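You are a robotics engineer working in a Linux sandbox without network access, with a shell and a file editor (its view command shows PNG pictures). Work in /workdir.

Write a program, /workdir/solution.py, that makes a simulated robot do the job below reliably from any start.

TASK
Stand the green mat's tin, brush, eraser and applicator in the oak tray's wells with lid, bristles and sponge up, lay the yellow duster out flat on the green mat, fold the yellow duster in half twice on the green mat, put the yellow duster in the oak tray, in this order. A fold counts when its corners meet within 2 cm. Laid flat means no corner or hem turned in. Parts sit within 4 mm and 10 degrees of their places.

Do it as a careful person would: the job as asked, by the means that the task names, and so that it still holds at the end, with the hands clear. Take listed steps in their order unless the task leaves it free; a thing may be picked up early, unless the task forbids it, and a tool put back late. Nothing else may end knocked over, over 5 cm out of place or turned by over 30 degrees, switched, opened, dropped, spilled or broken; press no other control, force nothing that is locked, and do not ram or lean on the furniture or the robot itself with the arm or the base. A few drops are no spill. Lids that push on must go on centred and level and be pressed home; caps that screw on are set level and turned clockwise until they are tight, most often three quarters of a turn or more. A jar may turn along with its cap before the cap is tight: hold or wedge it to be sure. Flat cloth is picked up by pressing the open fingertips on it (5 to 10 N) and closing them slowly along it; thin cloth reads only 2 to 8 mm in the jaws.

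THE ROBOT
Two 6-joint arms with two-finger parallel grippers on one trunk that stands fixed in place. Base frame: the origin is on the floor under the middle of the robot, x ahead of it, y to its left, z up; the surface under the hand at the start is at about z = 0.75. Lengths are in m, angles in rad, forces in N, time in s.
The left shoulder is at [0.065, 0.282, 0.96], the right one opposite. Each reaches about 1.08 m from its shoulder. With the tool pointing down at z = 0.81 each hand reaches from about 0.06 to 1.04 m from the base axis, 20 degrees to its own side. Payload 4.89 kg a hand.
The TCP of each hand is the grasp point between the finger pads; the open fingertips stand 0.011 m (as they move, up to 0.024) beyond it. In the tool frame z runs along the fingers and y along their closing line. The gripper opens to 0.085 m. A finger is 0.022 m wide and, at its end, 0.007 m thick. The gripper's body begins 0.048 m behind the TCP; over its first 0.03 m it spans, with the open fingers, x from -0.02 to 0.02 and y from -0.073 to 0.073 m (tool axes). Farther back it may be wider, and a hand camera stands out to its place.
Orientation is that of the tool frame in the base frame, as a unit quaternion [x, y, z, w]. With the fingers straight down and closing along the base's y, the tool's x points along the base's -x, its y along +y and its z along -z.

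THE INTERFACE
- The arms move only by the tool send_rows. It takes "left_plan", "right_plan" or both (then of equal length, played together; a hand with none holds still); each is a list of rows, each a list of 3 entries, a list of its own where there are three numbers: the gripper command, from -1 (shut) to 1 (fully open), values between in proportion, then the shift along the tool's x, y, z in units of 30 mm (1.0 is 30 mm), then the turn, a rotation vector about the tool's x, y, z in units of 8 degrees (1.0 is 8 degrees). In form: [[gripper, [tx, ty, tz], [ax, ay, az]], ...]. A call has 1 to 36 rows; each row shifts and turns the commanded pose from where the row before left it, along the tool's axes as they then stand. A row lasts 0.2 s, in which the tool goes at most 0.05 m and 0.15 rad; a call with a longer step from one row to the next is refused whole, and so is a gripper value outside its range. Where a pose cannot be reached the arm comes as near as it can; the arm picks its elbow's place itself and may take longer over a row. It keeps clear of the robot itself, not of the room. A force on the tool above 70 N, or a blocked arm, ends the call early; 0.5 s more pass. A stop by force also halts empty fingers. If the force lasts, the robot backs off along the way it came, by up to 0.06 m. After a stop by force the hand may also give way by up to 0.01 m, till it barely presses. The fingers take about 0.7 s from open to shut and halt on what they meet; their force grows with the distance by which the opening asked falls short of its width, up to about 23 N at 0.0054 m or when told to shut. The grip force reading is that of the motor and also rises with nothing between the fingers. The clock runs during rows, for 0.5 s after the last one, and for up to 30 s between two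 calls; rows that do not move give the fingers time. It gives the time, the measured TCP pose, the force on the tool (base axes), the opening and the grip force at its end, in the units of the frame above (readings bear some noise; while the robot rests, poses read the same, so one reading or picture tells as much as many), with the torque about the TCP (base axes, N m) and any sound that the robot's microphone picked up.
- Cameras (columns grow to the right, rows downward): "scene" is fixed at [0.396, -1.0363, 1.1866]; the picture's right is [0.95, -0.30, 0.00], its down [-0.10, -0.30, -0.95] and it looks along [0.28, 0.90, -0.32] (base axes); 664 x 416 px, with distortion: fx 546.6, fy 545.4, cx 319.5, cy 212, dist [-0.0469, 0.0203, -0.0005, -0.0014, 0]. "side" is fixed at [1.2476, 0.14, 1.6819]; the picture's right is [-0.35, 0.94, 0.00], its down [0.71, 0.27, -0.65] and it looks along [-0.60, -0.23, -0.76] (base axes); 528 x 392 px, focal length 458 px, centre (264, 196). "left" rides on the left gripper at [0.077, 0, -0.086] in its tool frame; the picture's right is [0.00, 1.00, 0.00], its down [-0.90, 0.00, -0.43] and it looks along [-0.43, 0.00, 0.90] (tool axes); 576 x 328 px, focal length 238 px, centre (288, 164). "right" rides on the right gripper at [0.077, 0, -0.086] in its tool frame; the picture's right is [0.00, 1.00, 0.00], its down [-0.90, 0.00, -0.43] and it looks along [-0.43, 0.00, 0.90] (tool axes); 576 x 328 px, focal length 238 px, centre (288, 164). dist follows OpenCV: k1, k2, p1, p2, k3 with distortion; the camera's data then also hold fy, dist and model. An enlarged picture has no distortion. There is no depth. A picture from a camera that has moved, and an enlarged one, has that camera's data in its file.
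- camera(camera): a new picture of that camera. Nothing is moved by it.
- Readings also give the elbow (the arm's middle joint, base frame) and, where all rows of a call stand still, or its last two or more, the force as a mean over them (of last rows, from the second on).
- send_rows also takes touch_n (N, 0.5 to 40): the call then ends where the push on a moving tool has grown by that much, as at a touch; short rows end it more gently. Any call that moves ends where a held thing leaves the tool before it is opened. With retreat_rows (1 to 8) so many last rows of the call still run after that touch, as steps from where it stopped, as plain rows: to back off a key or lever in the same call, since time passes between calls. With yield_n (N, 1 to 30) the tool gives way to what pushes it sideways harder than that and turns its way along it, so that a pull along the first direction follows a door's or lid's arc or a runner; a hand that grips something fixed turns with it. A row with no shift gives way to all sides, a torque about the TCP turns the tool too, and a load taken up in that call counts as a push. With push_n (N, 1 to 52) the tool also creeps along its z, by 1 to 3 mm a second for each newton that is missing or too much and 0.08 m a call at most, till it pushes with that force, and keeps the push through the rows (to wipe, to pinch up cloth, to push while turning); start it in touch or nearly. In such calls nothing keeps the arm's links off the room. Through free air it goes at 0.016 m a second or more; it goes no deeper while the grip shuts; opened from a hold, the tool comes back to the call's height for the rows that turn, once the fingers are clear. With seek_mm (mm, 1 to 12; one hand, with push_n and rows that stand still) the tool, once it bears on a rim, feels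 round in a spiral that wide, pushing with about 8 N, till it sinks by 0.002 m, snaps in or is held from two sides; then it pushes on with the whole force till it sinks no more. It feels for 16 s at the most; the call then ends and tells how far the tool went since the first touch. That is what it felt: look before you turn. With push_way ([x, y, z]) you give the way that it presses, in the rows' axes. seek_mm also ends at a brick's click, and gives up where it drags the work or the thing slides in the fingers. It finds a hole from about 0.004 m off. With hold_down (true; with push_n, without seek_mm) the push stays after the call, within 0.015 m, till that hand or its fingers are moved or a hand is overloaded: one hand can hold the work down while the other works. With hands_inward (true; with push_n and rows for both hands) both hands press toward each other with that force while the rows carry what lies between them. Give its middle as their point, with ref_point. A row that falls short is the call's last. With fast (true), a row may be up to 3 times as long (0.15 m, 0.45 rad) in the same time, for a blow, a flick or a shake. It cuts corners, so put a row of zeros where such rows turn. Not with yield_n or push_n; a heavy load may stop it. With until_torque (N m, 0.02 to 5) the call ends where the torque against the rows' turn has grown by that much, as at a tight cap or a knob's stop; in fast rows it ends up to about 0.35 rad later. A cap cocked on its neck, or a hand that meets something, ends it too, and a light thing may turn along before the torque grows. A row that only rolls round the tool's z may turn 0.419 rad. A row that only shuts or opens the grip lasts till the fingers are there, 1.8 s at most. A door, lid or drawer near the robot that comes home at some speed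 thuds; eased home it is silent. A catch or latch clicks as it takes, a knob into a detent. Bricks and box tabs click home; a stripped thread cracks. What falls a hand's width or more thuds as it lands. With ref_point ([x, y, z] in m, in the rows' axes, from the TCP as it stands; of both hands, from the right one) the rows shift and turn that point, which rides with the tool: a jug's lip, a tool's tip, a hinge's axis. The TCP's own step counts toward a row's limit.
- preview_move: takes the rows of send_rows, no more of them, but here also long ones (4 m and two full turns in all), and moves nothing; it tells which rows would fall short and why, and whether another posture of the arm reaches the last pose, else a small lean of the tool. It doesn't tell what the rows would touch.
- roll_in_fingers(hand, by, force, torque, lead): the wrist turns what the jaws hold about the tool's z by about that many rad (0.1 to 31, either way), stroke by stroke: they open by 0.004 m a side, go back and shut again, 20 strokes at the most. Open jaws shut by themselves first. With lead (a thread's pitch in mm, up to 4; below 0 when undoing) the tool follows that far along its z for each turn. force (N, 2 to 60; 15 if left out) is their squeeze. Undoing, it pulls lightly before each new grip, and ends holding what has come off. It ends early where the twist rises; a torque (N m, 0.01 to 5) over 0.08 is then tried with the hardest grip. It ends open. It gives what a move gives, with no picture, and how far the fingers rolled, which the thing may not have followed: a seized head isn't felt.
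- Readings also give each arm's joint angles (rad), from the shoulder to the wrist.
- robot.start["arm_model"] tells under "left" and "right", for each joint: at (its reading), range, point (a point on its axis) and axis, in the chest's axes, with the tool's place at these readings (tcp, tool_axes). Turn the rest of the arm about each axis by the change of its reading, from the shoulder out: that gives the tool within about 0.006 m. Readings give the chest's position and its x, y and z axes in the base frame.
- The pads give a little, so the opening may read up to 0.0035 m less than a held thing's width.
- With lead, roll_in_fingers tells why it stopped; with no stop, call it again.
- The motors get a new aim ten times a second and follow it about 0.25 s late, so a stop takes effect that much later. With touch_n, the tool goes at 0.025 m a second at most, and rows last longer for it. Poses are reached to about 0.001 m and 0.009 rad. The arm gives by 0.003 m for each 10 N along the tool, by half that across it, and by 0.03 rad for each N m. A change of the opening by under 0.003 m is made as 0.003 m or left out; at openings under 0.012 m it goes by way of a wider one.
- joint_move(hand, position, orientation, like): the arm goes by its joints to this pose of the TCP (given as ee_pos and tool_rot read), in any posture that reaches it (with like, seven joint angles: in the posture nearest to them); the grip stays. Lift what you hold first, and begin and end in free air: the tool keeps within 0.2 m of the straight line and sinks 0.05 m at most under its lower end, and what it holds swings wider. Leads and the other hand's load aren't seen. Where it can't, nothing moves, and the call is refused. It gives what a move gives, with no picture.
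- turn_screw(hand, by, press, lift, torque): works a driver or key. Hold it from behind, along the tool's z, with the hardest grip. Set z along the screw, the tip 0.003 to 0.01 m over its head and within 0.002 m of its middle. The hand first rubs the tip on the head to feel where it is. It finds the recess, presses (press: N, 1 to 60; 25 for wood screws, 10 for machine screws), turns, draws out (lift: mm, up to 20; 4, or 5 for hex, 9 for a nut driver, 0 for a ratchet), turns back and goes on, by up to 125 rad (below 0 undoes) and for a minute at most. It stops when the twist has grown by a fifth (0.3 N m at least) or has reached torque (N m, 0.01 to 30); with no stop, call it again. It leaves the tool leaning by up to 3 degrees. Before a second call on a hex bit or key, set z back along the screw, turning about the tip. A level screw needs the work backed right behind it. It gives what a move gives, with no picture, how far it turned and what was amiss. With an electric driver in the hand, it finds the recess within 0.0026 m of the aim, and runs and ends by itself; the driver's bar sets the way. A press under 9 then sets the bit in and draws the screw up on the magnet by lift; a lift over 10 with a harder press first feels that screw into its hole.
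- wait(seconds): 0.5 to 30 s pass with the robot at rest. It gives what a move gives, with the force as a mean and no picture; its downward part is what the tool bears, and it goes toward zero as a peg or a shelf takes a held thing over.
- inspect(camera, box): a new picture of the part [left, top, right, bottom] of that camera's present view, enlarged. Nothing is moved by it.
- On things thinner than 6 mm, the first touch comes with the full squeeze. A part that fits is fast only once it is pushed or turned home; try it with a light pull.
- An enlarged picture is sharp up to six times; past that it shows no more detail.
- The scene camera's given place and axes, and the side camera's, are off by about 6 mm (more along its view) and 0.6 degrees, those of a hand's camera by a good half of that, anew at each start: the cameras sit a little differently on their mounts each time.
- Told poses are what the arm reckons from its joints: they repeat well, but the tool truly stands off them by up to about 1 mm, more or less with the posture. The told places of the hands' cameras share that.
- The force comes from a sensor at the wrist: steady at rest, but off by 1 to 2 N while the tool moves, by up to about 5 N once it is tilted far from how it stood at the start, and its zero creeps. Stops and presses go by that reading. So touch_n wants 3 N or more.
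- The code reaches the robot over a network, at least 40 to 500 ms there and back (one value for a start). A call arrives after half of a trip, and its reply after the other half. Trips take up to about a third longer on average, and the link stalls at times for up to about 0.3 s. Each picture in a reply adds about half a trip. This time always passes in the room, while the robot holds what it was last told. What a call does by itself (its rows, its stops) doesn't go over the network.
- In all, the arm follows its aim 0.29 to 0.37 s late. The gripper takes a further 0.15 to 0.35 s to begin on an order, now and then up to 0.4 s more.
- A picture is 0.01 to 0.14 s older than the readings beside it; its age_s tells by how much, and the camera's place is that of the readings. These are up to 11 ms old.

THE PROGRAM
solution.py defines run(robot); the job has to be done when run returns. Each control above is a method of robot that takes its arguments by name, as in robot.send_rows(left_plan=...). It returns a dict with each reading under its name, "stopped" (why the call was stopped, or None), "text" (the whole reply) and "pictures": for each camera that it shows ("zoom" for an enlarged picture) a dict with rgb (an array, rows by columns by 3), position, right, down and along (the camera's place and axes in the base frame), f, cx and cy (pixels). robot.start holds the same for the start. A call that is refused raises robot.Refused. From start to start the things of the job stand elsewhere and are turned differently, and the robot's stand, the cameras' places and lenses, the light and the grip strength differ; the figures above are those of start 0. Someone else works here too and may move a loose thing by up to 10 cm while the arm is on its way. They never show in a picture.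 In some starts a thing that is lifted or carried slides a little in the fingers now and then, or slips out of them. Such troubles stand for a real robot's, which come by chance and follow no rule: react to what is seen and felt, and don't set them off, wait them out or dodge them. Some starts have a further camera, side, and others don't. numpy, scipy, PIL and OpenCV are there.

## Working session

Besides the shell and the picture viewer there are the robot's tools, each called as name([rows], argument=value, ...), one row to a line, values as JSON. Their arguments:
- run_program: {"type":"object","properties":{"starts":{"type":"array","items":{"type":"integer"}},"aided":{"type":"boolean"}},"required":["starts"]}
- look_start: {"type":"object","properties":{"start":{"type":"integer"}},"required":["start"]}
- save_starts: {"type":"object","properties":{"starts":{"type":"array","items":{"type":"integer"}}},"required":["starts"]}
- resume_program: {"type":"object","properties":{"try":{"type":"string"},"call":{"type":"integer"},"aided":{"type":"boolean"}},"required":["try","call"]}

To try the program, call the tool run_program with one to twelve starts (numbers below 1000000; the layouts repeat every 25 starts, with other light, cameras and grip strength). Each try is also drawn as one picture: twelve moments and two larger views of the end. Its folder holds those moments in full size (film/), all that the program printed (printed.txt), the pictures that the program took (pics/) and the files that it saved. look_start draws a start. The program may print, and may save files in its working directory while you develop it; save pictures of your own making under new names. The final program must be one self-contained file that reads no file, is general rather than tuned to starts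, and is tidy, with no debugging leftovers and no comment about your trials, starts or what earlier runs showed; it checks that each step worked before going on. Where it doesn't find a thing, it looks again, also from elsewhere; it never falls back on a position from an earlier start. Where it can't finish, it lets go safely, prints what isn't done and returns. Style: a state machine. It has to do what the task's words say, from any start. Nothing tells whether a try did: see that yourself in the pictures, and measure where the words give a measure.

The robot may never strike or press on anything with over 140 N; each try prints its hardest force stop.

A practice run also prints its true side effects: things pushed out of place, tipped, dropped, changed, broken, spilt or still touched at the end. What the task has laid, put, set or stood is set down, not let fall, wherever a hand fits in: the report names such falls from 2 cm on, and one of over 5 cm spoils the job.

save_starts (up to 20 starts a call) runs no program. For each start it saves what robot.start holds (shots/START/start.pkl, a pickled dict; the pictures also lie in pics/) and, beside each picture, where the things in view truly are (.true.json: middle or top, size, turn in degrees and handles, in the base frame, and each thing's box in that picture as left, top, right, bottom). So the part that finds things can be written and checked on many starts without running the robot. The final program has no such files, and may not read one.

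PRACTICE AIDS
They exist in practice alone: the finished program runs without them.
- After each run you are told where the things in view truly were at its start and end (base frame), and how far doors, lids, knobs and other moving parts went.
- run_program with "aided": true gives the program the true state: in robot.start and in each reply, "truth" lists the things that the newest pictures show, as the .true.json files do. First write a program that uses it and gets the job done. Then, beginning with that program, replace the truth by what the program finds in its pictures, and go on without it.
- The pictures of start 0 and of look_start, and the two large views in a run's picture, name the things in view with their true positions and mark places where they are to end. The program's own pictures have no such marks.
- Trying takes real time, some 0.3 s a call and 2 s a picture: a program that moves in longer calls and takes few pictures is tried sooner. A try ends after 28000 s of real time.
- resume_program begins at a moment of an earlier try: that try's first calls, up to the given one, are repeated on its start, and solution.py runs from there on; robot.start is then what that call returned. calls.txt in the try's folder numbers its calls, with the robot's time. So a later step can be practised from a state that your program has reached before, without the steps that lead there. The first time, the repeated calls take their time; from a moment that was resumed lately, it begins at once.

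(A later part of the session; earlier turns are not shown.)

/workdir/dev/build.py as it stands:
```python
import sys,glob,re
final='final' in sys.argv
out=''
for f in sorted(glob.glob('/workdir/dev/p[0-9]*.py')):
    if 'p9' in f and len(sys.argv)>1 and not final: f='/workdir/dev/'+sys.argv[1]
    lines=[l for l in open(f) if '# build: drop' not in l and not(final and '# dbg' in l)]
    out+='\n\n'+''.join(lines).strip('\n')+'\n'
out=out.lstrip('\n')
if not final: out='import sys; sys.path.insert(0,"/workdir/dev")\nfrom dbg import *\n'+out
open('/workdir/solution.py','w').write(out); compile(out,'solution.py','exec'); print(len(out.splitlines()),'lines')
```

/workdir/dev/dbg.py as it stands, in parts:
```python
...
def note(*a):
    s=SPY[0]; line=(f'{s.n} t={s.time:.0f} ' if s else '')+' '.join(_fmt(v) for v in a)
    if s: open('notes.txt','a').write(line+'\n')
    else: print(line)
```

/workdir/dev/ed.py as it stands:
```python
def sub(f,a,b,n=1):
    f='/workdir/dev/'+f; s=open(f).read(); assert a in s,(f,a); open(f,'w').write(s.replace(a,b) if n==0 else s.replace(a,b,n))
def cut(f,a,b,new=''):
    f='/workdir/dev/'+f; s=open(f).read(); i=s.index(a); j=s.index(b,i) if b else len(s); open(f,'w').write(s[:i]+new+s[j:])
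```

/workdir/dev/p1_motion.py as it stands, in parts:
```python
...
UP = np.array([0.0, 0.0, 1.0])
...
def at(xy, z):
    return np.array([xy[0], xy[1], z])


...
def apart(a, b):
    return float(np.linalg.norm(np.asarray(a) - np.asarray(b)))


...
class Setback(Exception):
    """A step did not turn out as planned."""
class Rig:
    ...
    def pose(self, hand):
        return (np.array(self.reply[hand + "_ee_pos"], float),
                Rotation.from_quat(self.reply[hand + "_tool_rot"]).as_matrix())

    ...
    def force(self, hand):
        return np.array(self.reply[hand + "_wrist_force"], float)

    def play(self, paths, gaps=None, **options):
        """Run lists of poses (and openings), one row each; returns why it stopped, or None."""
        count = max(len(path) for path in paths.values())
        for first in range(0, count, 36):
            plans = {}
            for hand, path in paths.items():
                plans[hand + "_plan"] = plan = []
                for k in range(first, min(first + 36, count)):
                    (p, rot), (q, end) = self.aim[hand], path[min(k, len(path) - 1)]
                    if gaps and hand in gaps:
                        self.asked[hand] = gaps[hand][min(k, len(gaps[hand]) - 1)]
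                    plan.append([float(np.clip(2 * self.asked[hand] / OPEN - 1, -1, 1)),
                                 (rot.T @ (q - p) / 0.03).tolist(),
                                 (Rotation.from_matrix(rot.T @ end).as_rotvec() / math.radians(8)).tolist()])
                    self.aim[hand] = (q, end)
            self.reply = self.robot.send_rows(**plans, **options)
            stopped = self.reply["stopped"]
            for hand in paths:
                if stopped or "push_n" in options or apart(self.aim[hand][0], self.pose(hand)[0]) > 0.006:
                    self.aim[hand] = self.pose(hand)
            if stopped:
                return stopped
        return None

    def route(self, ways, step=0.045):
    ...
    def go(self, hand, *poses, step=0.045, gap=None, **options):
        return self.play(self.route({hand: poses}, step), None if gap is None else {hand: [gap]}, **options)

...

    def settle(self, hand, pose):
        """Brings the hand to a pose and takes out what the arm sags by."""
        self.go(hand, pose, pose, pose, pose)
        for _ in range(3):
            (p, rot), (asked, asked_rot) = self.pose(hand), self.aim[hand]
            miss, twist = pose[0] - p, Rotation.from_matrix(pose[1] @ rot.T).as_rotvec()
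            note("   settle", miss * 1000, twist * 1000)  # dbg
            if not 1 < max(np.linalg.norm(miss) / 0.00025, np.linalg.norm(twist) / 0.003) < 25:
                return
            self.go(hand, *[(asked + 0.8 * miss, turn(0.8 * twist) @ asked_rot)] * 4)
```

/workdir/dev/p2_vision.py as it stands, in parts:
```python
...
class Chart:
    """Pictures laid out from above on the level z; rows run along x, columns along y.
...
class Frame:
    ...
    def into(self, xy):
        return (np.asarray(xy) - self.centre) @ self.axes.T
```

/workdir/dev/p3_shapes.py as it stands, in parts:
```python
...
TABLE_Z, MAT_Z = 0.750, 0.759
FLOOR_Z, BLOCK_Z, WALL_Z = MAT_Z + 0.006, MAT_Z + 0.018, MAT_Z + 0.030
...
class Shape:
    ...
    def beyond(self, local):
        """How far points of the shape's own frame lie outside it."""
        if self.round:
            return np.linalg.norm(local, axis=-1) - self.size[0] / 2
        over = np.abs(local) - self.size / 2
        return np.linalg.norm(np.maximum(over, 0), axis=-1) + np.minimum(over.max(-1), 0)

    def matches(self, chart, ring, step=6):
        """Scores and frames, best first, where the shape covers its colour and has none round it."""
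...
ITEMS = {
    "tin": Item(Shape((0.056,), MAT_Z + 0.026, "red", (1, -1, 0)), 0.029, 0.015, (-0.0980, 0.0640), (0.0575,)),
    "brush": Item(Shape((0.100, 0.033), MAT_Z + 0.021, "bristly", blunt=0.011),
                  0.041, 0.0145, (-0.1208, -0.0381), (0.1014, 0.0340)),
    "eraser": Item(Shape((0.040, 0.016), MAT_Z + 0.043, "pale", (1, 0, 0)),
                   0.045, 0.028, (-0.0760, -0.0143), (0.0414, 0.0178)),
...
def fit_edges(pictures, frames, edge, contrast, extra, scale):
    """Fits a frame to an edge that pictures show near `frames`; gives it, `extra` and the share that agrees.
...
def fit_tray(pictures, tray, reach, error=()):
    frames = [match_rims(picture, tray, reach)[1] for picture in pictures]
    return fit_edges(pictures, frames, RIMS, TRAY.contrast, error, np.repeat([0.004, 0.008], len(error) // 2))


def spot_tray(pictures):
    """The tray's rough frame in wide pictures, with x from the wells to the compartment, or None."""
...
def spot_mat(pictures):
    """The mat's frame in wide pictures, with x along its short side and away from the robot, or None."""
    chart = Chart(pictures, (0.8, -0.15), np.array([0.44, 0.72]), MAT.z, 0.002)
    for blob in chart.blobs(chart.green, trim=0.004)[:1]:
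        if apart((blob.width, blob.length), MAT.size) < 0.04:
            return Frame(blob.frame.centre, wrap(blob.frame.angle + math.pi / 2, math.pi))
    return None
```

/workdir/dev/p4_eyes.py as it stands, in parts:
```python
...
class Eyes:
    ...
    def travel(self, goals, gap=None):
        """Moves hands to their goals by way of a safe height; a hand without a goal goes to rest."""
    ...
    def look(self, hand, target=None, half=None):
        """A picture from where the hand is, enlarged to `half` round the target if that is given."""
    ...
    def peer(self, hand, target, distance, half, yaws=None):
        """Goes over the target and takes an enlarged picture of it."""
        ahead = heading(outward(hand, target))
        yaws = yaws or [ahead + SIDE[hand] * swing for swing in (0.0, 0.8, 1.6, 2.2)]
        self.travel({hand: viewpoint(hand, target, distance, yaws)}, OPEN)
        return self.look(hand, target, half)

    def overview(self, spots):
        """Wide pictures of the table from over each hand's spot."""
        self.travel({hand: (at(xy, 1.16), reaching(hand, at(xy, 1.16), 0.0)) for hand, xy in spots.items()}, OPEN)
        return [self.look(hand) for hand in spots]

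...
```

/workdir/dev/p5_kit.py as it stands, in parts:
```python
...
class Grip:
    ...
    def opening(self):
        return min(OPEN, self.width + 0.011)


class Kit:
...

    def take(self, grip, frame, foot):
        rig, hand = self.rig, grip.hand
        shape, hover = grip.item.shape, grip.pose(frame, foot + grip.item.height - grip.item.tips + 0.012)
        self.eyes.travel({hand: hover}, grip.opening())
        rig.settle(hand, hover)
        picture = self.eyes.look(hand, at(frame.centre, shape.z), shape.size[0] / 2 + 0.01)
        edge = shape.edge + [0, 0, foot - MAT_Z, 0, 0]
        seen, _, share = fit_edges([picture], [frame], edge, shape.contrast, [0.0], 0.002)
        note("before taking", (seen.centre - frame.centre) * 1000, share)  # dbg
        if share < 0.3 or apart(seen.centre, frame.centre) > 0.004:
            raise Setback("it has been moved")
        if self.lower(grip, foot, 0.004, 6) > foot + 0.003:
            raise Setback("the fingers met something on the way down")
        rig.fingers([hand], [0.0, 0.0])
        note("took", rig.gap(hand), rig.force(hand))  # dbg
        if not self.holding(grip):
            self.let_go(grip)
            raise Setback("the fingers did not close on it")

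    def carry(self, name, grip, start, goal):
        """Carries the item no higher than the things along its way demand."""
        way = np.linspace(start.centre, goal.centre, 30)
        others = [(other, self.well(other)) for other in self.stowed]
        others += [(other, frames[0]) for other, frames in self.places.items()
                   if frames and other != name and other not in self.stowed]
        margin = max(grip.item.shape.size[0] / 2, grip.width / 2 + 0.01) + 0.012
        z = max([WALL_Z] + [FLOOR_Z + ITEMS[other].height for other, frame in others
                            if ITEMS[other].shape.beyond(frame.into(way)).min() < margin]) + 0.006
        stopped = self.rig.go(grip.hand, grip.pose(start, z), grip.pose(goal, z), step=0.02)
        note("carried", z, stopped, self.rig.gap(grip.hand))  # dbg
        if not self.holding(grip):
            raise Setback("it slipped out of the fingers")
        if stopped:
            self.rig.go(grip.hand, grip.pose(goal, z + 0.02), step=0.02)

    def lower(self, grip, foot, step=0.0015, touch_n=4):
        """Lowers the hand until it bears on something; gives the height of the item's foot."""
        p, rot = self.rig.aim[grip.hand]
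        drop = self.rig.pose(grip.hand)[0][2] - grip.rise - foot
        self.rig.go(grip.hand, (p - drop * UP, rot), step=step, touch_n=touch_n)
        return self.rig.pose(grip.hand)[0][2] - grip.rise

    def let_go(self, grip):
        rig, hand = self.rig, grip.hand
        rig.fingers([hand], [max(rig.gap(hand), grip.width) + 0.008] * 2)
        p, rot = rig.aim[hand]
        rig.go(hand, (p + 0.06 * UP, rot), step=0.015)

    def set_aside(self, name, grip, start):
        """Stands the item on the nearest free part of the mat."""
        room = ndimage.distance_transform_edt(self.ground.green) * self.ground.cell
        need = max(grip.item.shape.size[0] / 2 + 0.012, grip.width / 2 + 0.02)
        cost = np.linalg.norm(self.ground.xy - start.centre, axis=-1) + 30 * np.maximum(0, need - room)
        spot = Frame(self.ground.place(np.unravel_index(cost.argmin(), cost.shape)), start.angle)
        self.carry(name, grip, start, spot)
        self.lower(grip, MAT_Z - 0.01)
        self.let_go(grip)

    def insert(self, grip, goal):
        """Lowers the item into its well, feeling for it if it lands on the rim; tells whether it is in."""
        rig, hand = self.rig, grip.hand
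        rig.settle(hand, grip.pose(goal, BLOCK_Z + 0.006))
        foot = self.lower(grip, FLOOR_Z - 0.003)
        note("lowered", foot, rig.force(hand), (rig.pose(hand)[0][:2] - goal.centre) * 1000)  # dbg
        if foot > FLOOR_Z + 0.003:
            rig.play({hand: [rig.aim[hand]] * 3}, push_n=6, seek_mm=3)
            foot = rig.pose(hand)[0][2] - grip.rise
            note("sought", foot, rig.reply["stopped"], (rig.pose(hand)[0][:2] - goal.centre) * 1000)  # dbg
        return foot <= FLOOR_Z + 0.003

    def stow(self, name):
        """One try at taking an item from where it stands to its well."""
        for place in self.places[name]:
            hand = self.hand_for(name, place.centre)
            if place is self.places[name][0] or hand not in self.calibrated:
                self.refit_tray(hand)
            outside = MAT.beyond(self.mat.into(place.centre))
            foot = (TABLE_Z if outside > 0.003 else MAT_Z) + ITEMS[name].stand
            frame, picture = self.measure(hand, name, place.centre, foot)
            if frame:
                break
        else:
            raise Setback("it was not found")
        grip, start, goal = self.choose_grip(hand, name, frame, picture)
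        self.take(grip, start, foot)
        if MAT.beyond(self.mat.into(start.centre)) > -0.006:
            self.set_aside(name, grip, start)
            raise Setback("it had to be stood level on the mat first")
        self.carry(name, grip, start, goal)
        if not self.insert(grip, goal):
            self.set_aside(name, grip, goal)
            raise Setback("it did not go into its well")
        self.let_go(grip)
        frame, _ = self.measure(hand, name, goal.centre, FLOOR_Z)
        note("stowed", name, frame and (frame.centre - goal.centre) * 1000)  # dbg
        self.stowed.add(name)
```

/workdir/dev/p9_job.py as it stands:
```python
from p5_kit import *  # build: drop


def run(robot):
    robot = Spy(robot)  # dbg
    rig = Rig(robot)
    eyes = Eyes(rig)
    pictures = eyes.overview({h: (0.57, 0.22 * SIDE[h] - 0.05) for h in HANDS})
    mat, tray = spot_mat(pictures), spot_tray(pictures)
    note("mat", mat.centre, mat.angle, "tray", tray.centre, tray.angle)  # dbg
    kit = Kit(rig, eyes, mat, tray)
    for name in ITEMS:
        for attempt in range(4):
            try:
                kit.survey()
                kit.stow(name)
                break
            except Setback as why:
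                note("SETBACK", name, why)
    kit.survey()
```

View /workdir/runs/036_start23/film.png

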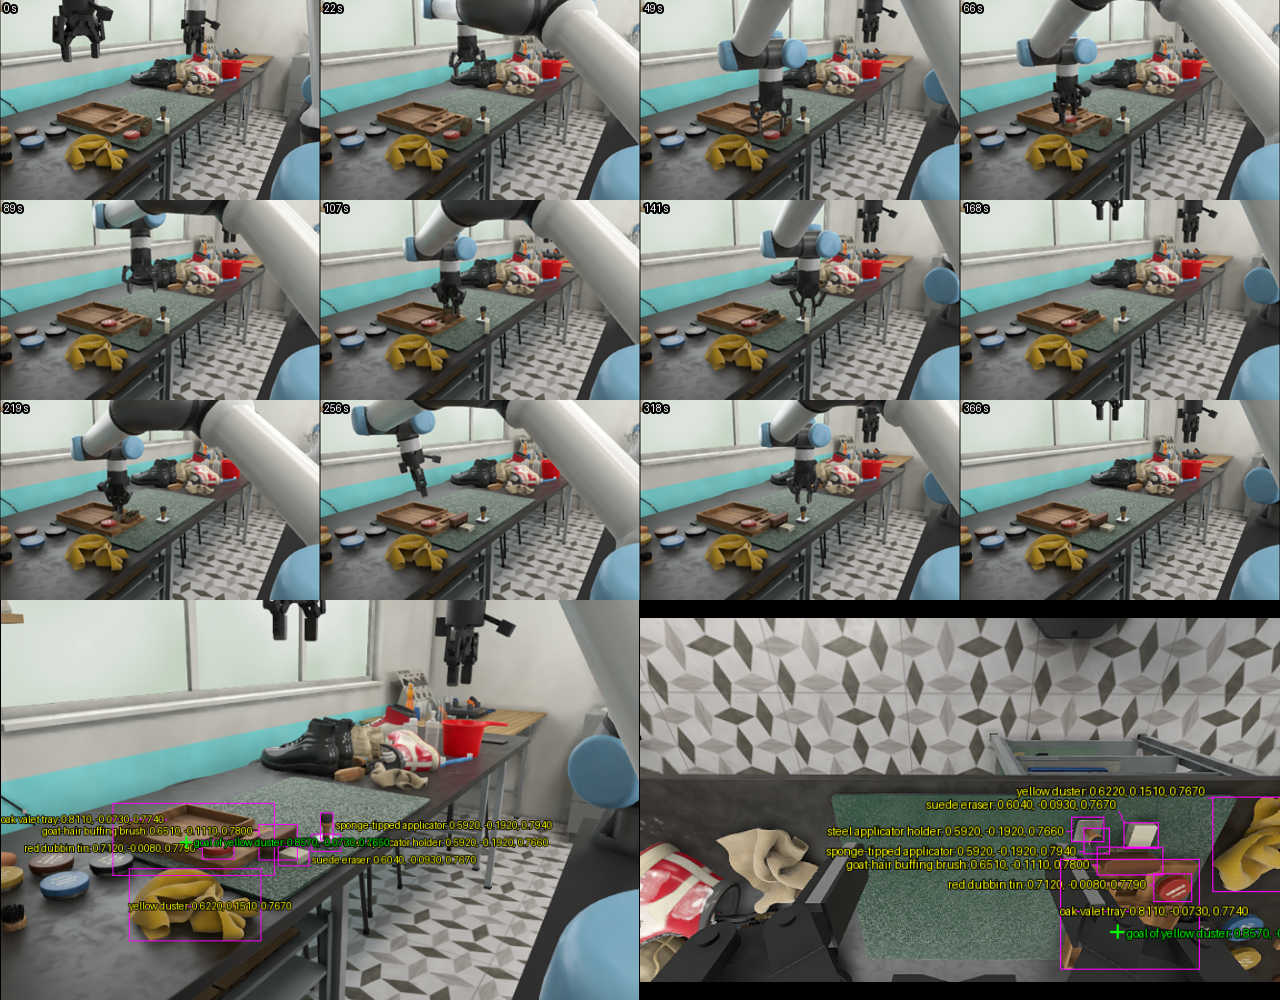

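```bash
cd /workdir
cd dev; python3 - <<'E'
from ed import *
cut('p1_motion.py','    def settle(',None,'''    def settle(self, hand, pose):
        """Brings the hand to a pose and takes out most of what the arm sags by."""
        self.go(hand, pose, pose, pose, pose)
        miss = pose[0] - self.pose(hand)[0]
        if 0.0005 < np.linalg.norm(miss) < 0.006:
            self.go(hand, *[(pose[0] + 0.7 * miss, pose[1])] * 3)
''')
f='p5_kit.py'
cut(f,'    def take(','        if self.lower(grip, foot, 0.004','''    def still_there(self, hand, shape, frame, foot):
        """Whether the item is seen at its place from close over it, by its edges or by its colour."""
        z = shape.z + foot - MAT_Z
        picture = self.eyes.look(hand, at(frame.centre, z), shape.size[0] / 2 + 0.02)
        seen, _, share = fit_edges([picture], [frame], shape.edge + [0, 0, foot - MAT_Z, 0, 0],
                                   shape.contrast, [0.0], 0.002)
        found = shape.matches(Chart([picture], frame.centre, 0.07, z, 0.001), 0.005, 12)
        note("before taking", (seen.centre - frame.centre) * 1000, share, [(s, (f.centre - frame.centre) * 1000) for s, f in found[:1]])  # dbg
        return (share > 0.4 and apart(seen.centre, frame.centre) < 0.003
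                or any(score > 0.5 and apart(match.centre, frame.centre) < 0.006 for score, match in found))

    def take(self, grip, frame, foot):
        rig, hand = self.rig, grip.hand
        top = foot + grip.item.height - grip.item.tips
        self.eyes.travel({hand: grip.pose(frame, top + 0.03)}, grip.opening())
        if not self.still_there(hand, grip.item.shape, frame, foot):
            raise Setback("it has been moved")
        rig.settle(hand, grip.pose(frame, top + 0.01))
''')
sub(f,'''.min() < margin]) + 0.006
        stopped = self.rig.go(grip.hand, grip.pose(start, z), grip.pose(goal, z), step=0.02)''','''.min() < margin]) + 0.013
        stopped = self.rig.go(grip.hand, *[grip.pose(start, z)] * 3, grip.pose(goal, z), step=0.02)''')
sub(f,'z = max([WALL_Z] +','z = max([BLOCK_Z + 0.006] +')
sub(f,'''        if stopped:
            self.rig.go(grip.hand, grip.pose(goal, z + 0.02), step=0.02)
''','''        if stopped:
            self.rig.go(grip.hand, (self.rig.aim[grip.hand][0] + 0.02 * UP, self.rig.aim[grip.hand][1]),
                        grip.pose(goal, z + 0.02), step=0.02)
''')
cut(f,'    def insert(','    def stow(','''    def insert(self, grip, goal):
        """Lowers the item into its well, feeling for it if it lands on the rim; tells whether it is in."""
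        rig, hand = self.rig, grip.hand
        picture = self.eyes.look(hand)  # dbg
        tray, _, share = fit_tray([picture], self.tray, 0.006)  # dbg
        note("hover tray", (tray.out(grip.item.well.centre) - goal.centre) * 1000, share)  # dbg
        rig.settle(hand, grip.pose(goal, BLOCK_Z + 0.012))
        first = foot = self.lower(grip, FLOOR_Z - 0.003)
        note("lowered", foot, rig.force(hand), (rig.pose(hand)[0][:2] - goal.centre) * 1000)  # dbg
        if foot > FLOOR_Z + 0.002:
            feel = {"seek_mm": 3} if foot > BLOCK_Z - 0.004 else {"yield_n": 1.5}
            rig.play({hand: [rig.aim[hand]] * 8}, push_n=7, **feel)
            foot = rig.pose(hand)[0][2] - grip.rise
            note("sought", feel, foot, rig.reply["stopped"], (rig.pose(hand)[0][:2] - goal.centre) * 1000)  # dbg
        return foot < BLOCK_Z - 0.006 or foot < first - 0.007

    def seated(self, hand, name):
        """Whether the item is seen to stand in its well, the right way up."""
        shape = ITEMS[name].shape
        z = shape.z + FLOOR_Z - MAT_Z
        picture = self.eyes.peer(hand, at(self.well(name).centre, z), 0.22, 0.09)
        tray, _, share = fit_tray([picture], self.tray, 0.012)
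        self.tray = tray if share > 0.15 else self.tray
        well = self.well(name)
        frame, rise, share = fit_edges([picture], [well], shape.edge + [0, 0, FLOOR_Z - MAT_Z, 0, 0],
                                       shape.contrast, [0.0], 0.02)
        chart = Chart([picture], well.centre, 0.06, z, 0.001)
        filled = getattr(chart, shape.colour)[shape.beyond(well.into(chart.xy)) < -0.002].mean()
        note("seated", name, (frame.centre - well.centre) * 1000, np.array(rise) * 1000, share, filled)  # dbg
        return filled > 0.6 and share > 0.5 and apart(frame.centre, well.centre) < 0.003 and abs(rise[0]) < 0.008

''')
cut(f,'        if not self.insert(grip, goal):',None,'''        if not self.insert(grip, goal):
            grip.rise += min(0.015, self.rig.pose(hand)[0][2] - grip.rise - FLOOR_Z)
            self.set_aside(name, grip, goal)
            raise Setback("it did not go into its well")
        self.let_go(grip)
        if not self.seated(hand, name):
            raise Setback("it does not stand in its well")
        self.stowed.add(name)
''')
sub(f,'self.lower(grip, MAT_Z - 0.01)','self.lower(grip, MAT_Z - 0.025)')
sub('p9_job.py','''    mat, tray = spot_mat(pictures), spot_tray(pictures)
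''','''    mat = spot_mat(pictures)
    tray = spot_tray(eyes.overview({"left": mat.out((-0.15, 0.2))}))
''')
E
cd ..; python3 dev/build.py
```

```text
853 lines
```

run_program(starts=[0,23,45,11,32,33,34,35,37,38])

```text
start 0: the program ran to its end; ended at 235 s after 157 calls; force stops 0; side effects: none; picture: runs/037_start0/film.png
truly, at the start (base frame, m): red dubbin tin middle [0.521, 0.118, 0.773], turned 77.0 degrees; goat-hair buffing brush middle [0.54, 0.037, 0.779], turned -4.0 degrees; sponge-tipped applicator middle [0.542, -0.092, 0.794], turned -90.0 degrees; suede eraser middle [0.527, -0.018, 0.781], turned 10.0 degrees; yellow duster middle [0.605, 0.263, 0.768], its own corners [[0.503, 0.282, 0.759], [0.525, 0.203, 0.759], [0.692, 0.275, 0.751], [0.612, 0.379, 0.751]], 28% lying open; green mat top [0.7, -0.31, 0.759], turned 180.0 degrees; oak tray top [0.808, 0.025, 0.765], turned 180.0 degrees; green mat middle [0.7, -0.19, 0.754], turned -90.0 degrees; steel applicator holder middle [0.542, -0.092, 0.766], turned -90.0 degrees; canvas white lid middle [0.8, 0.31, 0.764], turned -105.0 degrees; canvas white tin middle [0.8, 0.31, 0.758], turned -105.0 degrees; oak valet tray middle [0.762, 0.025, 0.774], turned -90.0 degrees; black polish lid middle [0.81, 0.21, 0.764], turned -80.0 degrees; black polish dauber middle [0.812, 0.43, 0.764], turned 10.0 degrees; black polish tin middle [0.81, 0.21, 0.758], turned -80.0 degrees; white-bristled dauber middle [0.813, 0.49, 0.764], turned 5.0 degrees
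truly, at the end (base frame, m): red dubbin tin middle [0.665, 0.089, 0.779], turned 118.0 degrees; goat-hair buffing brush middle [0.642, -0.013, 0.785], turned -90.0 degrees; sponge-tipped applicator middle [0.686, -0.049, 0.796], turned -50.0 degrees; suede eraser middle [0.686, 0.012, 0.787], turned -90.0 degrees; yellow duster middle [0.605, 0.263, 0.768], its own corners [[0.503, 0.282, 0.759], [0.525, 0.203, 0.759], [0.692, 0.275, 0.751], [0.612, 0.379, 0.751]], 28% lying open; green mat top [0.7, -0.31, 0.759], turned 180.0 degrees; oak tray top [0.808, 0.025, 0.765], turned 180.0 degrees; steel applicator holder middle [0.542, -0.092, 0.766], turned -90.0 degrees; oak valet tray middle [0.762, 0.025, 0.774], turned -90.0 degrees

start 23: the program ran to its end; ended at 275 s after 170 calls; force stops 0; side effects: none; picture: runs/037_start23/film.png
truly, at the start (base frame, m): red dubbin tin middle [0.592, 0.015, 0.773], turned -90.0 degrees; goat-hair buffing brush middle [0.598, -0.08, 0.779], turned -70.0 degrees; sponge-tipped applicator middle [0.592, -0.192, 0.794], turned -90.0 degrees; suede eraser middle [0.531, -0.118, 0.781], turned -61.0 degrees; yellow duster middle [0.622, 0.151, 0.767], its own corners [[0.537, 0.183, 0.751], [0.53, 0.105, 0.759], [0.717, 0.154, 0.751], [0.619, 0.238, 0.751]], 26% lying open; green mat top [0.75, -0.41, 0.759], turned -180.0 degrees; oak tray top [0.858, -0.075, 0.765], turned -180.0 degrees; steel applicator holder middle [0.592, -0.192, 0.766], turned -90.0 degrees; green mat middle [0.75, -0.29, 0.754], turned -90.0 degrees; canvas white lid middle [0.85, 0.21, 0.764], turned -105.0 degrees; canvas white tin middle [0.85, 0.21, 0.758], turned -105.0 degrees; black polish lid middle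 [0.86, 0.11, 0.764], turned -80.0 degrees; black polish dauber middle [0.862, 0.33, 0.764], turned 10.0 degrees; black polish tin middle [0.86, 0.11, 0.758], turned -80.0 degrees; white-bristled dauber middle [0.863, 0.39, 0.764], turned 5.0 degrees; oak valet tray middle [0.812, -0.075, 0.774], turned -90.0 degrees
truly, at the end (base frame, m): red dubbin tin middle [0.714, -0.011, 0.779], turned -48.0 degrees; goat-hair buffing brush middle [0.692, -0.112, 0.785], turned -90.0 degrees; sponge-tipped applicator middle [0.736, -0.148, 0.796], turned -51.0 degrees; suede eraser middle [0.737, -0.088, 0.787], turned -90.0 degrees; yellow duster middle [0.622, 0.151, 0.767], its own corners [[0.537, 0.183, 0.751], [0.53, 0.105, 0.759], [0.717, 0.154, 0.751], [0.619, 0.238, 0.751]], 26% lying open; green mat top [0.75, -0.41, 0.759], turned 180.0 degrees; oak tray top [0.858, -0.075, 0.765], turned 180.0 degrees; steel applicator holder middle [0.592, -0.192, 0.766], turned -90.0 degrees; oak valet tray middle [0.812, -0.075, 0.774], turned -90.0 degrees
truly, parts that move: brown carton back bottom flap turns from 90 (shut) to 0 (open) degrees: 0 at the start, 0 to 0 on the way, 0 at the end; brown carton right bottom flap turns from 90 (shut) to 0 (open) degrees: -0 at the start, -0 to -0 on the way, -0 at the end; brown carton front bottom flap turns from 90 (shut) to 0 (open) degrees: 0 at the start, 0 to 0 on the way, 0 at the end; brown carton left bottom flap turns from 90 (shut) to 0 (open) degrees: 0 at the start, 0 to 0 on the way, 0 at the end

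start 45: the program ran to its end; ended at 427 s after 213 calls; force stops 0; side effects: none; picture: runs/037_start45/film.png
truly, at the start (base frame, m): red dubbin tin middle [0.654, 0.109, 0.773], turned -142.0 degrees; goat-hair buffing brush middle [0.611, -0.043, 0.779], turned -93.0 degrees; sponge-tipped applicator middle [0.642, -0.142, 0.794], turned -90.0 degrees; suede eraser middle [0.589, -0.167, 0.781], turned -71.0 degrees; yellow duster middle [0.697, 0.272, 0.767], its own corners [[0.594, 0.292, 0.767], [0.609, 0.218, 0.76], [0.791, 0.275, 0.751], [0.755, 0.376, 0.759]], 28% lying open; green mat top [0.8, -0.36, 0.759], turned 180.0 degrees; oak tray top [0.908, -0.025, 0.765], turned 180.0 degrees; steel applicator holder middle [0.642, -0.142, 0.766], turned -90.0 degrees; green mat middle [0.8, -0.24, 0.754], turned -90.0 degrees; canvas white lid middle [0.9, 0.26, 0.764], turned -105.0 degrees; canvas white tin middle [0.9, 0.26, 0.758], turned -105.0 degrees; black polish dauber middle [0.912, 0.38, 0.764], turned 10.0 degrees; black polish lid middle [0.91, 0.16, 0.764], turned -80.0 degrees; black polish tin middle [0.91, 0.16, 0.758], turned -80.0 degrees
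truly, at the end (base frame, m): red dubbin tin middle [0.763, 0.04, 0.779], turned -74.0 degrees; goat-hair buffing brush middle [0.74, -0.061, 0.785], turned -90.0 degrees; sponge-tipped applicator middle [0.785, -0.096, 0.796], turned -110.0 degrees; suede eraser middle [0.589, -0.167, 0.781], turned -71.0 degrees; yellow duster middle [0.697, 0.272, 0.767], its own corners [[0.594, 0.292, 0.767], [0.609, 0.218, 0.76], [0.791, 0.275, 0.751], [0.755, 0.376, 0.759]], 28% lying open; green mat top [0.8, -0.36, 0.759], turned 180.0 degrees; oak tray top [0.907, -0.025, 0.765], turned 180.0 degrees; steel applicator holder middle [0.642, -0.142, 0.766], turned -90.0 degrees; oak valet tray middle [0.861, -0.024, 0.774], turned -90.0 degrees

start 11: the program ran to its end; ended at 240 s after 129 calls; force stops 0; side effects: none; picture: runs/037_start11/film.png
truly, at the start (base frame, m): red dubbin tin middle [0.536, -0.215, 0.773], turned -155.0 degrees; goat-hair buffing brush middle [0.59, -0.013, 0.779], turned -4.0 degrees; sponge-tipped applicator middle [0.592, -0.142, 0.794], turned -90.0 degrees; suede eraser middle [0.587, 0.052, 0.781], turned 32.0 degrees; yellow duster middle [0.638, 0.219, 0.765], its own corners [[0.548, 0.226, 0.751], [0.552, 0.153, 0.759], [0.737, 0.234, 0.751], [0.616, 0.308, 0.751]], 33% lying open; green mat top [0.75, -0.36, 0.759], turned 180.0 degrees; oak tray top [0.858, -0.025, 0.765], turned 180.0 degrees; green mat middle [0.75, -0.24, 0.754], turned -90.0 degrees; steel applicator holder middle [0.592, -0.142, 0.766], turned -90.0 degrees; canvas white lid middle [0.85, 0.26, 0.764], turned -105.0 degrees; canvas white tin middle [0.85, 0.26, 0.758], turned -105.0 degrees; black polish lid middle [0.86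, 0.16, 0.764], turned -80.0 degrees; black polish tin middle [0.86, 0.16, 0.758], turned -80.0 degrees; oak valet tray middle [0.812, -0.025, 0.774], turned -90.0 degrees; black polish dauber middle [0.862, 0.38, 0.764], turned 10.0 degrees; beige rag middle [0.692, -0.719, 0.767], its own corners [[0.703, -0.725, 0.753], [0.775, -0.766, 0.753], [0.624, -0.822, 0.757], [0.62, -0.679, 0.753]], 38% lying open
truly, at the end (base frame, m): red dubbin tin middle [0.714, 0.039, 0.779], turned -155.0 degrees; goat-hair buffing brush middle [0.692, -0.064, 0.785], turned -90.0 degrees; sponge-tipped applicator middle [0.735, -0.098, 0.796], turned -51.0 degrees; suede eraser middle [0.737, -0.04, 0.787], turned -90.0 degrees; yellow duster middle [0.638, 0.219, 0.765], its own corners [[0.548, 0.226, 0.751], [0.552, 0.153, 0.759], [0.737, 0.234, 0.751], [0.616, 0.308, 0.751]], 33% lying open; green mat top [0.75, -0.36, 0.759], turned 180.0 degrees; oak tray top [0.858, -0.025, 0.765], turned 180.0 degrees; steel applicator holder middle [0.592, -0.142, 0.766], turned -90.0 degrees; oak valet tray middle [0.812, -0.025, 0.774], turned -90.0 degrees
truly, parts that move: brown carton back bottom flap turns from 90 (shut) to 0 (open) degrees: 0 at the start, 0 to 0 on the way, 0 at the end; brown carton right bottom flap turns from 90 (shut) to 0 (open) degrees: -0 at the start, -0 to -0 on the way, -0 at the end; brown carton back wall turns from 90 (shut) to 0 (open) degrees: 178 at the start, 178 to 178 on the way, 178 at the end; brown carton front bottom flap turns from 90 (shut) to 0 (open) degrees: 0 at the start, 0 to 0 on the way, 0 at the end; brown carton left bottom flap turns from 90 (shut) to 0 (open) degrees: 0 at the start, 0 to 0 on the way, 0 at the end

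start 32: the program ran to its end; ended at 230 s after 151 calls; force stops 0; side effects: none; picture: runs/037_start32/film.png
truly, at the start (base frame, m): red dubbin tin middle [0.556, 0.215, 0.773], turned 130.0 degrees; goat-hair buffing brush middle [0.59, 0.137, 0.779], turned -4.0 degrees; sponge-tipped applicator middle [0.592, 0.008, 0.794], turned -90.0 degrees; suede eraser middle [0.533, 0.027, 0.781], turned -106.0 degrees; yellow duster middle [0.648, 0.433, 0.767], its own corners [[0.562, 0.451, 0.751], [0.57, 0.38, 0.765], [0.734, 0.445, 0.751], [0.641, 0.527, 0.751]], 26% lying open; green mat top [0.75, -0.21, 0.759], turned -180.0 degrees; oak tray top [0.858, 0.125, 0.765], turned -180.0 degrees; steel applicator holder middle [0.592, 0.008, 0.766], turned -90.0 degrees; green mat middle [0.75, -0.09, 0.754], turned -90.0 degrees; black polish lid middle [0.86, 0.31, 0.764], turned -80.0 degrees; oak valet tray middle [0.812, 0.125, 0.774], turned -90.0 degrees; canvas white lid middle [0.85, 0.41, 0.764], turned -105.0 degrees; black polish tin middle [0.86, 0.31, 0.758], turned -80.0 degrees; canvas white tin middle [0.85, 0.41, 0.758], turned -105.0 degrees; black polish dauber middle [0.862, 0.53, 0.764], turned 10.0 degrees
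truly, at the end (base frame, m): red dubbin tin middle [0.714, 0.189, 0.779], turned 150.0 degrees; goat-hair buffing brush middle [0.691, 0.087, 0.785], turned -90.0 degrees; sponge-tipped applicator middle [0.736, 0.051, 0.796], turned -49.0 degrees; suede eraser middle [0.533, 0.027, 0.781], turned -106.0 degrees; yellow duster middle [0.648, 0.433, 0.767], its own corners [[0.562, 0.451, 0.751], [0.57, 0.38, 0.765], [0.734, 0.445, 0.751], [0.641, 0.527, 0.751]], 26% lying open; green mat top [0.75, -0.21, 0.759], turned -180.0 degrees; oak tray top [0.858, 0.125, 0.765], turned -180.0 degrees; steel applicator holder middle [0.592, 0.008, 0.766], turned -90.0 degrees; oak valet tray middle [0.812, 0.125, 0.774], turned -90.0 degrees; beige rag middle [0.692, -0.569, 0.767], its own corners [[0.703, -0.575, 0.753], [0.775, -0.616, 0.753], [0.625, -0.671, 0.757], [0.62, -0.529, 0.753]], 38% lying open

start 33: the program ran to its end; ended at 255 s after 170 calls; force stops 0; side effects: none; picture: runs/037_start33/film.png
truly, at the start (base frame, m): red dubbin tin middle [0.559, 0.079, 0.773], turned -118.0 degrees; goat-hair buffing brush middle [0.572, -0.036, 0.779], turned -144.0 degrees; sponge-tipped applicator middle [0.592, -0.142, 0.794], turned -90.0 degrees; suede eraser middle [0.537, -0.202, 0.781], turned -55.0 degrees; yellow duster middle [0.632, 0.245, 0.766], its own corners [[0.56, 0.294, 0.751], [0.531, 0.218, 0.76], [0.722, 0.226, 0.751], [0.71, 0.33, 0.751]], 30% lying open; green mat top [0.75, -0.36, 0.759], turned 180.0 degrees; oak tray top [0.858, -0.025, 0.765], turned 180.0 degrees; steel applicator holder middle [0.592, -0.142, 0.766], turned -90.0 degrees; green mat middle [0.75, -0.24, 0.754], turned -90.0 degrees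; canvas white lid middle [0.85, 0.26, 0.764], turned -105.0 degrees
truly, at the end (base frame, m): red dubbin tin middle [0.714, 0.039, 0.779], turned -81.0 degrees; goat-hair buffing brush middle [0.572, -0.036, 0.779], turned -144.0 degrees; sponge-tipped applicator middle [0.735, -0.098, 0.796], turned -50.0 degrees; suede eraser middle [0.736, -0.04, 0.787], turned -90.0 degrees; yellow duster middle [0.632, 0.245, 0.766], its own corners [[0.56, 0.294, 0.751], [0.531, 0.218, 0.76], [0.722, 0.226, 0.751], [0.71, 0.33, 0.751]], 30% lying open; green mat top [0.75, -0.36, 0.759], turned 180.0 degrees; oak tray top [0.858, -0.025, 0.765], turned 180.0 degrees; steel applicator holder middle [0.592, -0.142, 0.766], turned -90.0 degrees; oak valet tray middle [0.812, -0.025, 0.774], turned -90.0 degrees
truly, parts that move: brown carton back bottom flap turns from 90 (shut) to 0 (open) degrees: 0 at the start, 0 to 0 on the way, 0 at the end; brown carton right bottom flap turns from 90 (shut) to 0 (open) degrees: -0 at the start, -0 to -0 on the way, -0 at the end; brown carton front bottom flap turns from 90 (shut) to 0 (open) degrees: 0 at the start, 0 to 0 on the way, 0 at the end

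start 34: the program ran to its end; ended at 255 s after 148 calls; force stops 0; side effects: none; picture: runs/037_start34/film.png
truly, at the start (base frame, m): red dubbin tin middle [0.602, 0.085, 0.773], turned 9.0 degrees; goat-hair buffing brush middle [0.602, -0.037, 0.779], turned -61.0 degrees; sponge-tipped applicator middle [0.592, -0.142, 0.794], turned -90.0 degrees; suede eraser middle [0.543, -0.204, 0.781], turned 139.0 degrees; yellow duster middle [0.626, 0.257, 0.768], its own corners [[0.529, 0.299, 0.751], [0.527, 0.218, 0.759], [0.711, 0.248, 0.751], [0.662, 0.363, 0.768]], 30% lying open; green mat top [0.75, -0.36, 0.759], turned 180.0 degrees; oak tray top [0.858, -0.025, 0.765], turned 180.0 degrees; steel applicator holder middle [0.592, -0.142, 0.766], turned -90.0 degrees; green mat middle [0.75, -0.24, 0.754], turned -90.0 degrees; oak valet tray middle [0.812, -0.025, 0.774], turned -90.0 degrees
truly, at the end (base frame, m): red dubbin tin middle [0.714, 0.038, 0.779], turned 48.0 degrees; goat-hair buffing brush middle [0.691, -0.064, 0.785], turned -90.0 degrees; sponge-tipped applicator middle [0.736, -0.098, 0.796], turned -50.0 degrees; suede eraser middle [0.543, -0.204, 0.781], turned 139.0 degrees; yellow duster middle [0.626, 0.257, 0.768], its own corners [[0.529, 0.299, 0.751], [0.527, 0.218, 0.759], [0.711, 0.248, 0.751], [0.662, 0.363, 0.768]], 30% lying open; green mat top [0.75, -0.36, 0.759], turned 180.0 degrees; oak tray top [0.858, -0.025, 0.765], turned 180.0 degrees; steel applicator holder middle [0.592, -0.142, 0.766], turned -90.0 degrees; oak valet tray middle [0.812, -0.025, 0.774], turned -90.0 degrees

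start 35: the program ran to its end; ended at 267 s after 165 calls; force stops 0; side effects: none; picture: runs/037_start35/film.png
truly, at the start (base frame, m): red dubbin tin middle [0.66, 0.227, 0.773], turned -69.0 degrees; goat-hair buffing brush middle [0.69, 0.137, 0.779], turned -4.0 degrees; sponge-tipped applicator middle [0.692, 0.008, 0.794], turned -90.0 degrees; suede eraser middle [0.636, -0.053, 0.781], turned 119.0 degrees; yellow duster middle [0.75, 0.445, 0.768], its own corners [[0.659, 0.469, 0.751], [0.663, 0.389, 0.76], [0.833, 0.463, 0.751], [0.8, 0.552, 0.751]], 27% lying open; green mat top [0.85, -0.21, 0.759], turned 180.0 degrees; oak tray top [0.958, 0.125, 0.765], turned 180.0 degrees; steel applicator holder middle [0.692, 0.008, 0.766], turned -90.0 degrees; green mat middle [0.85, -0.09, 0.754], turned -90.0 degrees
truly, at the end (base frame, m): red dubbin tin middle [0.815, 0.188, 0.779], turned -53.0 degrees; goat-hair buffing brush middle [0.791, 0.087, 0.785], turned -90.0 degrees; sponge-tipped applicator middle [0.836, 0.052, 0.796], turned -49.0 degrees; suede eraser middle [0.837, 0.112, 0.787], turned 90.0 degrees; yellow duster middle [0.75, 0.445, 0.768], its own corners [[0.659, 0.469, 0.751], [0.663, 0.389, 0.76], [0.833, 0.463, 0.751], [0.8, 0.552, 0.751]], 27% lying open; green mat top [0.85, -0.21, 0.759], turned 180.0 degrees; oak tray top [0.958, 0.125, 0.765], turned 180.0 degrees; steel applicator holder middle [0.692, 0.008, 0.766], turned -90.0 degrees; oak valet tray middle [0.912, 0.125, 0.774], turned -90.0 degrees

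start 37: the program ran to its end; ended at 228 s after 129 calls; force stops 0; side effects: none; picture: runs/037_start37/film.png
truly, at the start (base frame, m): red dubbin tin middle [0.595, 0.165, 0.773], turned 38.0 degrees; goat-hair buffing brush middle [0.64, 0.087, 0.779], turned -4.0 degrees; sponge-tipped applicator middle [0.642, -0.042, 0.794], turned -90.0 degrees; suede eraser middle [0.606, 0.03, 0.781], turned -43.0 degrees; yellow duster middle [0.71, 0.305, 0.766], its own corners [[0.605, 0.318, 0.767], [0.624, 0.246, 0.758], [0.807, 0.33, 0.751], [0.699, 0.389, 0.751]], 29% lying open; green mat top [0.8, -0.26, 0.759], turned 180.0 degrees; oak tray top [0.908, 0.075, 0.765], turned 180.0 degrees; steel applicator holder middle [0.642, -0.042, 0.766], turned -90.0 degrees; green mat middle [0.8, -0.14, 0.754], turned -90.0 degrees; canvas white lid middle [0.9, 0.36, 0.764], turned -105.0 degrees; canvas white tin middle [0.9, 0.36, 0.758], turned -105.0 degrees; black polish lid middle [0.91, 0.26, 0.764], turned -80.0 degrees; black polish tin middle [0.91, 0.26, 0.758], turned -80.0 degrees; oak valet tray middle [0.862, 0.075, 0.774], turned -90.0 degrees
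truly, at the end (base frame, m): red dubbin tin middle [0.764, 0.139, 0.779], turned 44.0 degrees; goat-hair buffing brush middle [0.741, 0.037, 0.785], turned -90.0 degrees; sponge-tipped applicator middle [0.786, 0.001, 0.796], turned -50.0 degrees; suede eraser middle [0.786, 0.06, 0.787], turned -90.0 degrees; yellow duster middle [0.71, 0.305, 0.766], its own corners [[0.605, 0.318, 0.767], [0.624, 0.246, 0.758], [0.807, 0.33, 0.751], [0.699, 0.389, 0.751]], 29% lying open; green mat top [0.8, -0.26, 0.759], turned 180.0 degrees; oak tray top [0.908, 0.075, 0.765], turned 180.0 degrees; steel applicator holder middle [0.642, -0.042, 0.766], turned -90.0 degrees; oak valet tray middle [0.862, 0.075, 0.774], turned -90.0 degrees

start 38: the program ran to its end; ended at 342 s after 190 calls; force stops 0; side effects: none; picture: runs/037_start38/film.png
truly, at the start (base frame, m): red dubbin tin middle [0.513, 0.155, 0.773], turned 53.0 degrees; goat-hair buffing brush middle [0.54, 0.037, 0.779], turned -4.0 degrees; sponge-tipped applicator middle [0.542, -0.092, 0.794], turned -90.0 degrees; suede eraser middle [0.485, -0.148, 0.781], turned -125.0 degrees; yellow duster middle [0.602, 0.3, 0.768], its own corners [[0.517, 0.341, 0.756], [0.508, 0.257, 0.759], [0.698, 0.309, 0.751], [0.612, 0.407, 0.751]], 27% lying open; green mat top [0.7, -0.31, 0.759], turned -180.0 degrees; oak tray top [0.808, 0.025, 0.765], turned -180.0 degrees; canvas white lid middle [0.8, 0.31, 0.764], turned -105.0 degrees; canvas white tin middle [0.8, 0.31, 0.758], turned -105.0 degrees; steel applicator holder middle [0.542, -0.092, 0.766], turned -90.0 degrees; black polish lid middle [0.81, 0.21, 0.764], turned -80.0 degrees; black polish tin middle [0.81,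 0.21, 0.758], turned -80.0 degrees; black polish dauber middle [0.812, 0.43, 0.764], turned 10.0 degrees; green mat middle [0.7, -0.19, 0.754], turned -90.0 degrees; oak valet tray middle [0.762, 0.025, 0.774], turned -90.0 degrees; white-bristled dauber middle [0.813, 0.49, 0.764], turned 5.0 degrees
truly, at the end (base frame, m): red dubbin tin middle [0.659, 0.09, 0.779], turned 72.0 degrees; goat-hair buffing brush middle [0.633, -0.009, 0.791], turned -91.0 degrees; sponge-tipped applicator middle [0.678, -0.048, 0.796], turned -51.0 degrees; suede eraser middle [0.68, 0.011, 0.787], turned -91.0 degrees; yellow duster middle [0.602, 0.3, 0.768], its own corners [[0.517, 0.341, 0.756], [0.508, 0.257, 0.759], [0.698, 0.309, 0.751], [0.612, 0.407, 0.751]], 27% lying open; green mat top [0.7, -0.31, 0.759], turned -180.0 degrees; oak tray top [0.802, 0.023, 0.765], turned 179.0 degrees; steel applicator holder middle [0.542, -0.092, 0.766], turned -90.0 degrees; oak valet tray middle [0.756, 0.024, 0.774], turned -91.0 degrees
truly, parts that move: brown carton back bottom flap turns from 90 (shut) to 0 (open) degrees: 0 at the start, 0 to 0 on the way, 0 at the end; brown carton right bottom flap turns from 90 (shut) to 0 (open) degrees: -0 at the start, -0 to -0 on the way, -0 at the end; brown carton front bottom flap turns from 90 (shut) to 0 (open) degrees: 0 at the start, 0 to 0 on the way, 0 at the end; brown carton left bottom flap turns from 90 (shut) to 0 (open) degrees: 0 at the start, 0 to 0 on the way, 0 at the end
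```

```bash
cd /workdir; for s in 0 23 45 11 32 33 34 35 37 38; do echo == $s; grep -E "hover|lowered|sought|seated|SETB|stopped" runs/037_start$s/notes.txt | sed -E 's/ t=[0-9]+//; s/stopped in row.*measured one/STOP/; s/([0-9]\.[0-9]{2})[0-9]+ /\1 /g; s/([0-9]\.[0-9]{1})[0-9]+\]/\1]/g; s/^[0-9]+ //; s/lowered (0.[0-9]+) .*/low \1/; s/hover tray/hov/' | tr '\n' ';' | cut -c1-900; echo; done
```

```text
== 0
hov [-0.55 -0.0] 0.5439;low 0.76;seated tin [0.69 0.2] [0.0] 1 0.7603;hov [-0.10 0.3] 0.2659;low 0.76;seated brush [0.58 0.6] [-0.0] 0.78 1;carried 0.81 STOP 0;SETBACK eraser it slipped out of the fingers;carried 0.81 STOP 0;SETBACK eraser it slipped out of the fingers;hov [0.30 0.5] 0.2146;low 0.76;seated eraser [0.50 1.1] [1.7] 0.96 1;hov [-0.48 -0.0] 0.5537;low 0.76;seated applicator [0.26 -0.3] [0.0] 1 1;

== 23
hov [-0.32 0.1] 0.5878;low 0.76;seated tin [-0.39 0.0] [0.3] 1 0.7383;SETBACK brush it has been moved;SETBACK brush it has been moved;hov [-0.01 0.6] 0.2146;low 0.77;sought {'seek_mm': 3} 0.76 STOP [-0.21 0.4];seated brush [-0.02 0.8] [0.2] 0.81 1;SETBACK eraser it had to be stood level on the mat first;hov [0.24 0.3] 0.2049;low 0.76;seated eraser [0.63 1.0] [1.4] 0.96 1;hov [-0.38 0.3] 0.478;low 0.76;seated applicator [-0.44 0.0] [-1.1] 1 1;

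== 45
SETBACK tin it had to be stood level on the mat first;hov [0.10 0.3] 0.5585;low 0.77;sought {'seek_mm': 3} 0.77 None [1.32 1.6];SETBACK tin it did not go into its well;hov [0.03 0.0] 0.5317;low 0.76;seated tin [0.11 -0.5] [0.1] 1 0.7513;hov [0.43 0.1] 0.222;low 0.76;seated brush [0.21 0.4] [-0.5] 0.83 1;SETBACK eraser it has been moved;SETBACK eraser it has been moved;SETBACK eraser it has been moved;SETBACK eraser it has been moved;hov [-0.17 -0.0] 0.5366;low 0.76;seated applicator [0.69 0.4] [-1.4] 1 1;

== 11
hov [-0.15 0.1] 0.622;low 0.76;seated tin [0.49 -0.6] [-0.0] 1 0.7395;hov [-0.37 -0.0] 0.2585;low 0.76;seated brush [0.46 -0.7] [-0.4] 0.83 1;hov [-0.11 0.4] 0.2122;low 0.76;seated eraser [1.27 0.1] [5.1] 0.86 1;hov [-0.54 0.3] 0.4683;low 0.76;seated applicator [-0.33 0.2] [-1.9] 1 1;

== 32
hov [0.19 0.6] 0.5024;low 0.76;seated tin [0.49 0.1] [0.1] 1 0.7835;hov [0.29 0.2] 0.2415;low 0.76;seated brush [0.18 -0.0] [0.0] 0.77 1;SETBACK eraser it has been moved;SETBACK eraser it has been moved;SETBACK eraser it has been moved;SETBACK eraser it has been moved;hov [-0.08 0.0] 0.5561;low 0.76;seated applicator [0.23 -0.4] [-1.2] 1 1;

== 33
hov [-0.07 -0.0] 0.5341;low 0.76;seated tin [-0.03 -0.4] [-0.0] 1 0.7631;SETBACK brush it has been moved;SETBACK brush it has been moved;SETBACK brush it has been moved;SETBACK brush it has been moved;SETBACK eraser it had to be stood level on the mat first;hov [-0.28 0.3] 0.3146;low 0.76;seated eraser [0.15 -0.2] [1.8] 1 1;hov [-0.37 0.0] 0.4341;low 0.76;seated applicator [-0.43 0.2] [-1.2] 1 1;

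== 34
hov [-0.04 0.4] 0.5341;low 0.76;seated tin [-0.27 -0.6] [0.2] 1 0.7573;hov [-0.03 0.5] 0.2439;low 0.76;seated brush [0.19 -0.3] [0.3] 0.78 1;SETBACK eraser it has been moved;SETBACK eraser it has been moved;SETBACK eraser it has been moved;SETBACK eraser it has been moved;hov [-0.77 -0.2] 0.5585;low 0.76;seated applicator [0.33 -0.0] [-0.7] 1 1;

== 35
hov [-0.18 0.4] 0.5366;low 0.76;seated tin [0.91 -0.8] [0.4] 1 0.7476;SETBACK brush the fingers met something on the way down;hov [0.10 0.2] 0.2415;low 0.76;seated brush [0.26 -0.1] [0.0] 0.75 1;SETBACK eraser it had to be stood level on the mat first;hov [-0.21 -0.1] 0.2707;low 0.76;seated eraser [0.73 1.1] [1.5] 0.93 1;hov [-0.09 -0.1] 0.4732;low 0.77;sought {'seek_mm': 3} 0.76 STOP [-0.20 2.0];seated applicator [-0.17 0.8] [-1.6] 1 1;

== 37
hov [-0.16 0.1] 0.522;low 0.76;seated tin [0.18 0.0] [0.1] 1 0.7669;hov [0.03 0.1] 0.2756;low 0.76;seated brush [-0.08 0.1] [-0.0] 0.90 1;hov [0.38 0.5] 0.2146;low 0.76;seated eraser [0.14 -0.6] [0.9] 0.9 1;hov [-0.30 -0.0] 0.4951;low 0.76;seated applicator [-0.40 -0.4] [-0.4] 1 1;

== 38
hov [-0.34 -0.0] 0.5268;low 0.76;seated tin [-0.44 0.5] [0.2] 1 0.7428;carried 0.79 STOP 0;SETBACK brush it slipped out of the fingers;SETBACK brush it has been moved;hov [-0.48 0.6] 0.2927;low 0.77;sought {'seek_mm': 3} 0.77 None [-8.19 3.1];seated brush [0.57 -1.0] [-11.8] 0.62 1;SETBACK brush it does not stand in its well;SETBACK brush it was not found;hov [-0.22 0.1] 0.1976;low 0.78;sought {'seek_mm': 3} 0.78 None [1.84 1.3];carried 0.81 STOP 0;SETBACK eraser it slipped out of the fingers;hov [0.18 0.5] 0.1488;low 0.76;seated eraser [0.81 0.1] [2.3] 1 1;hov [-0.50 -0.1] 0.4268;low 0.76;seated applicator [-0.09 0.2] [-1.2] 1 1;
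```

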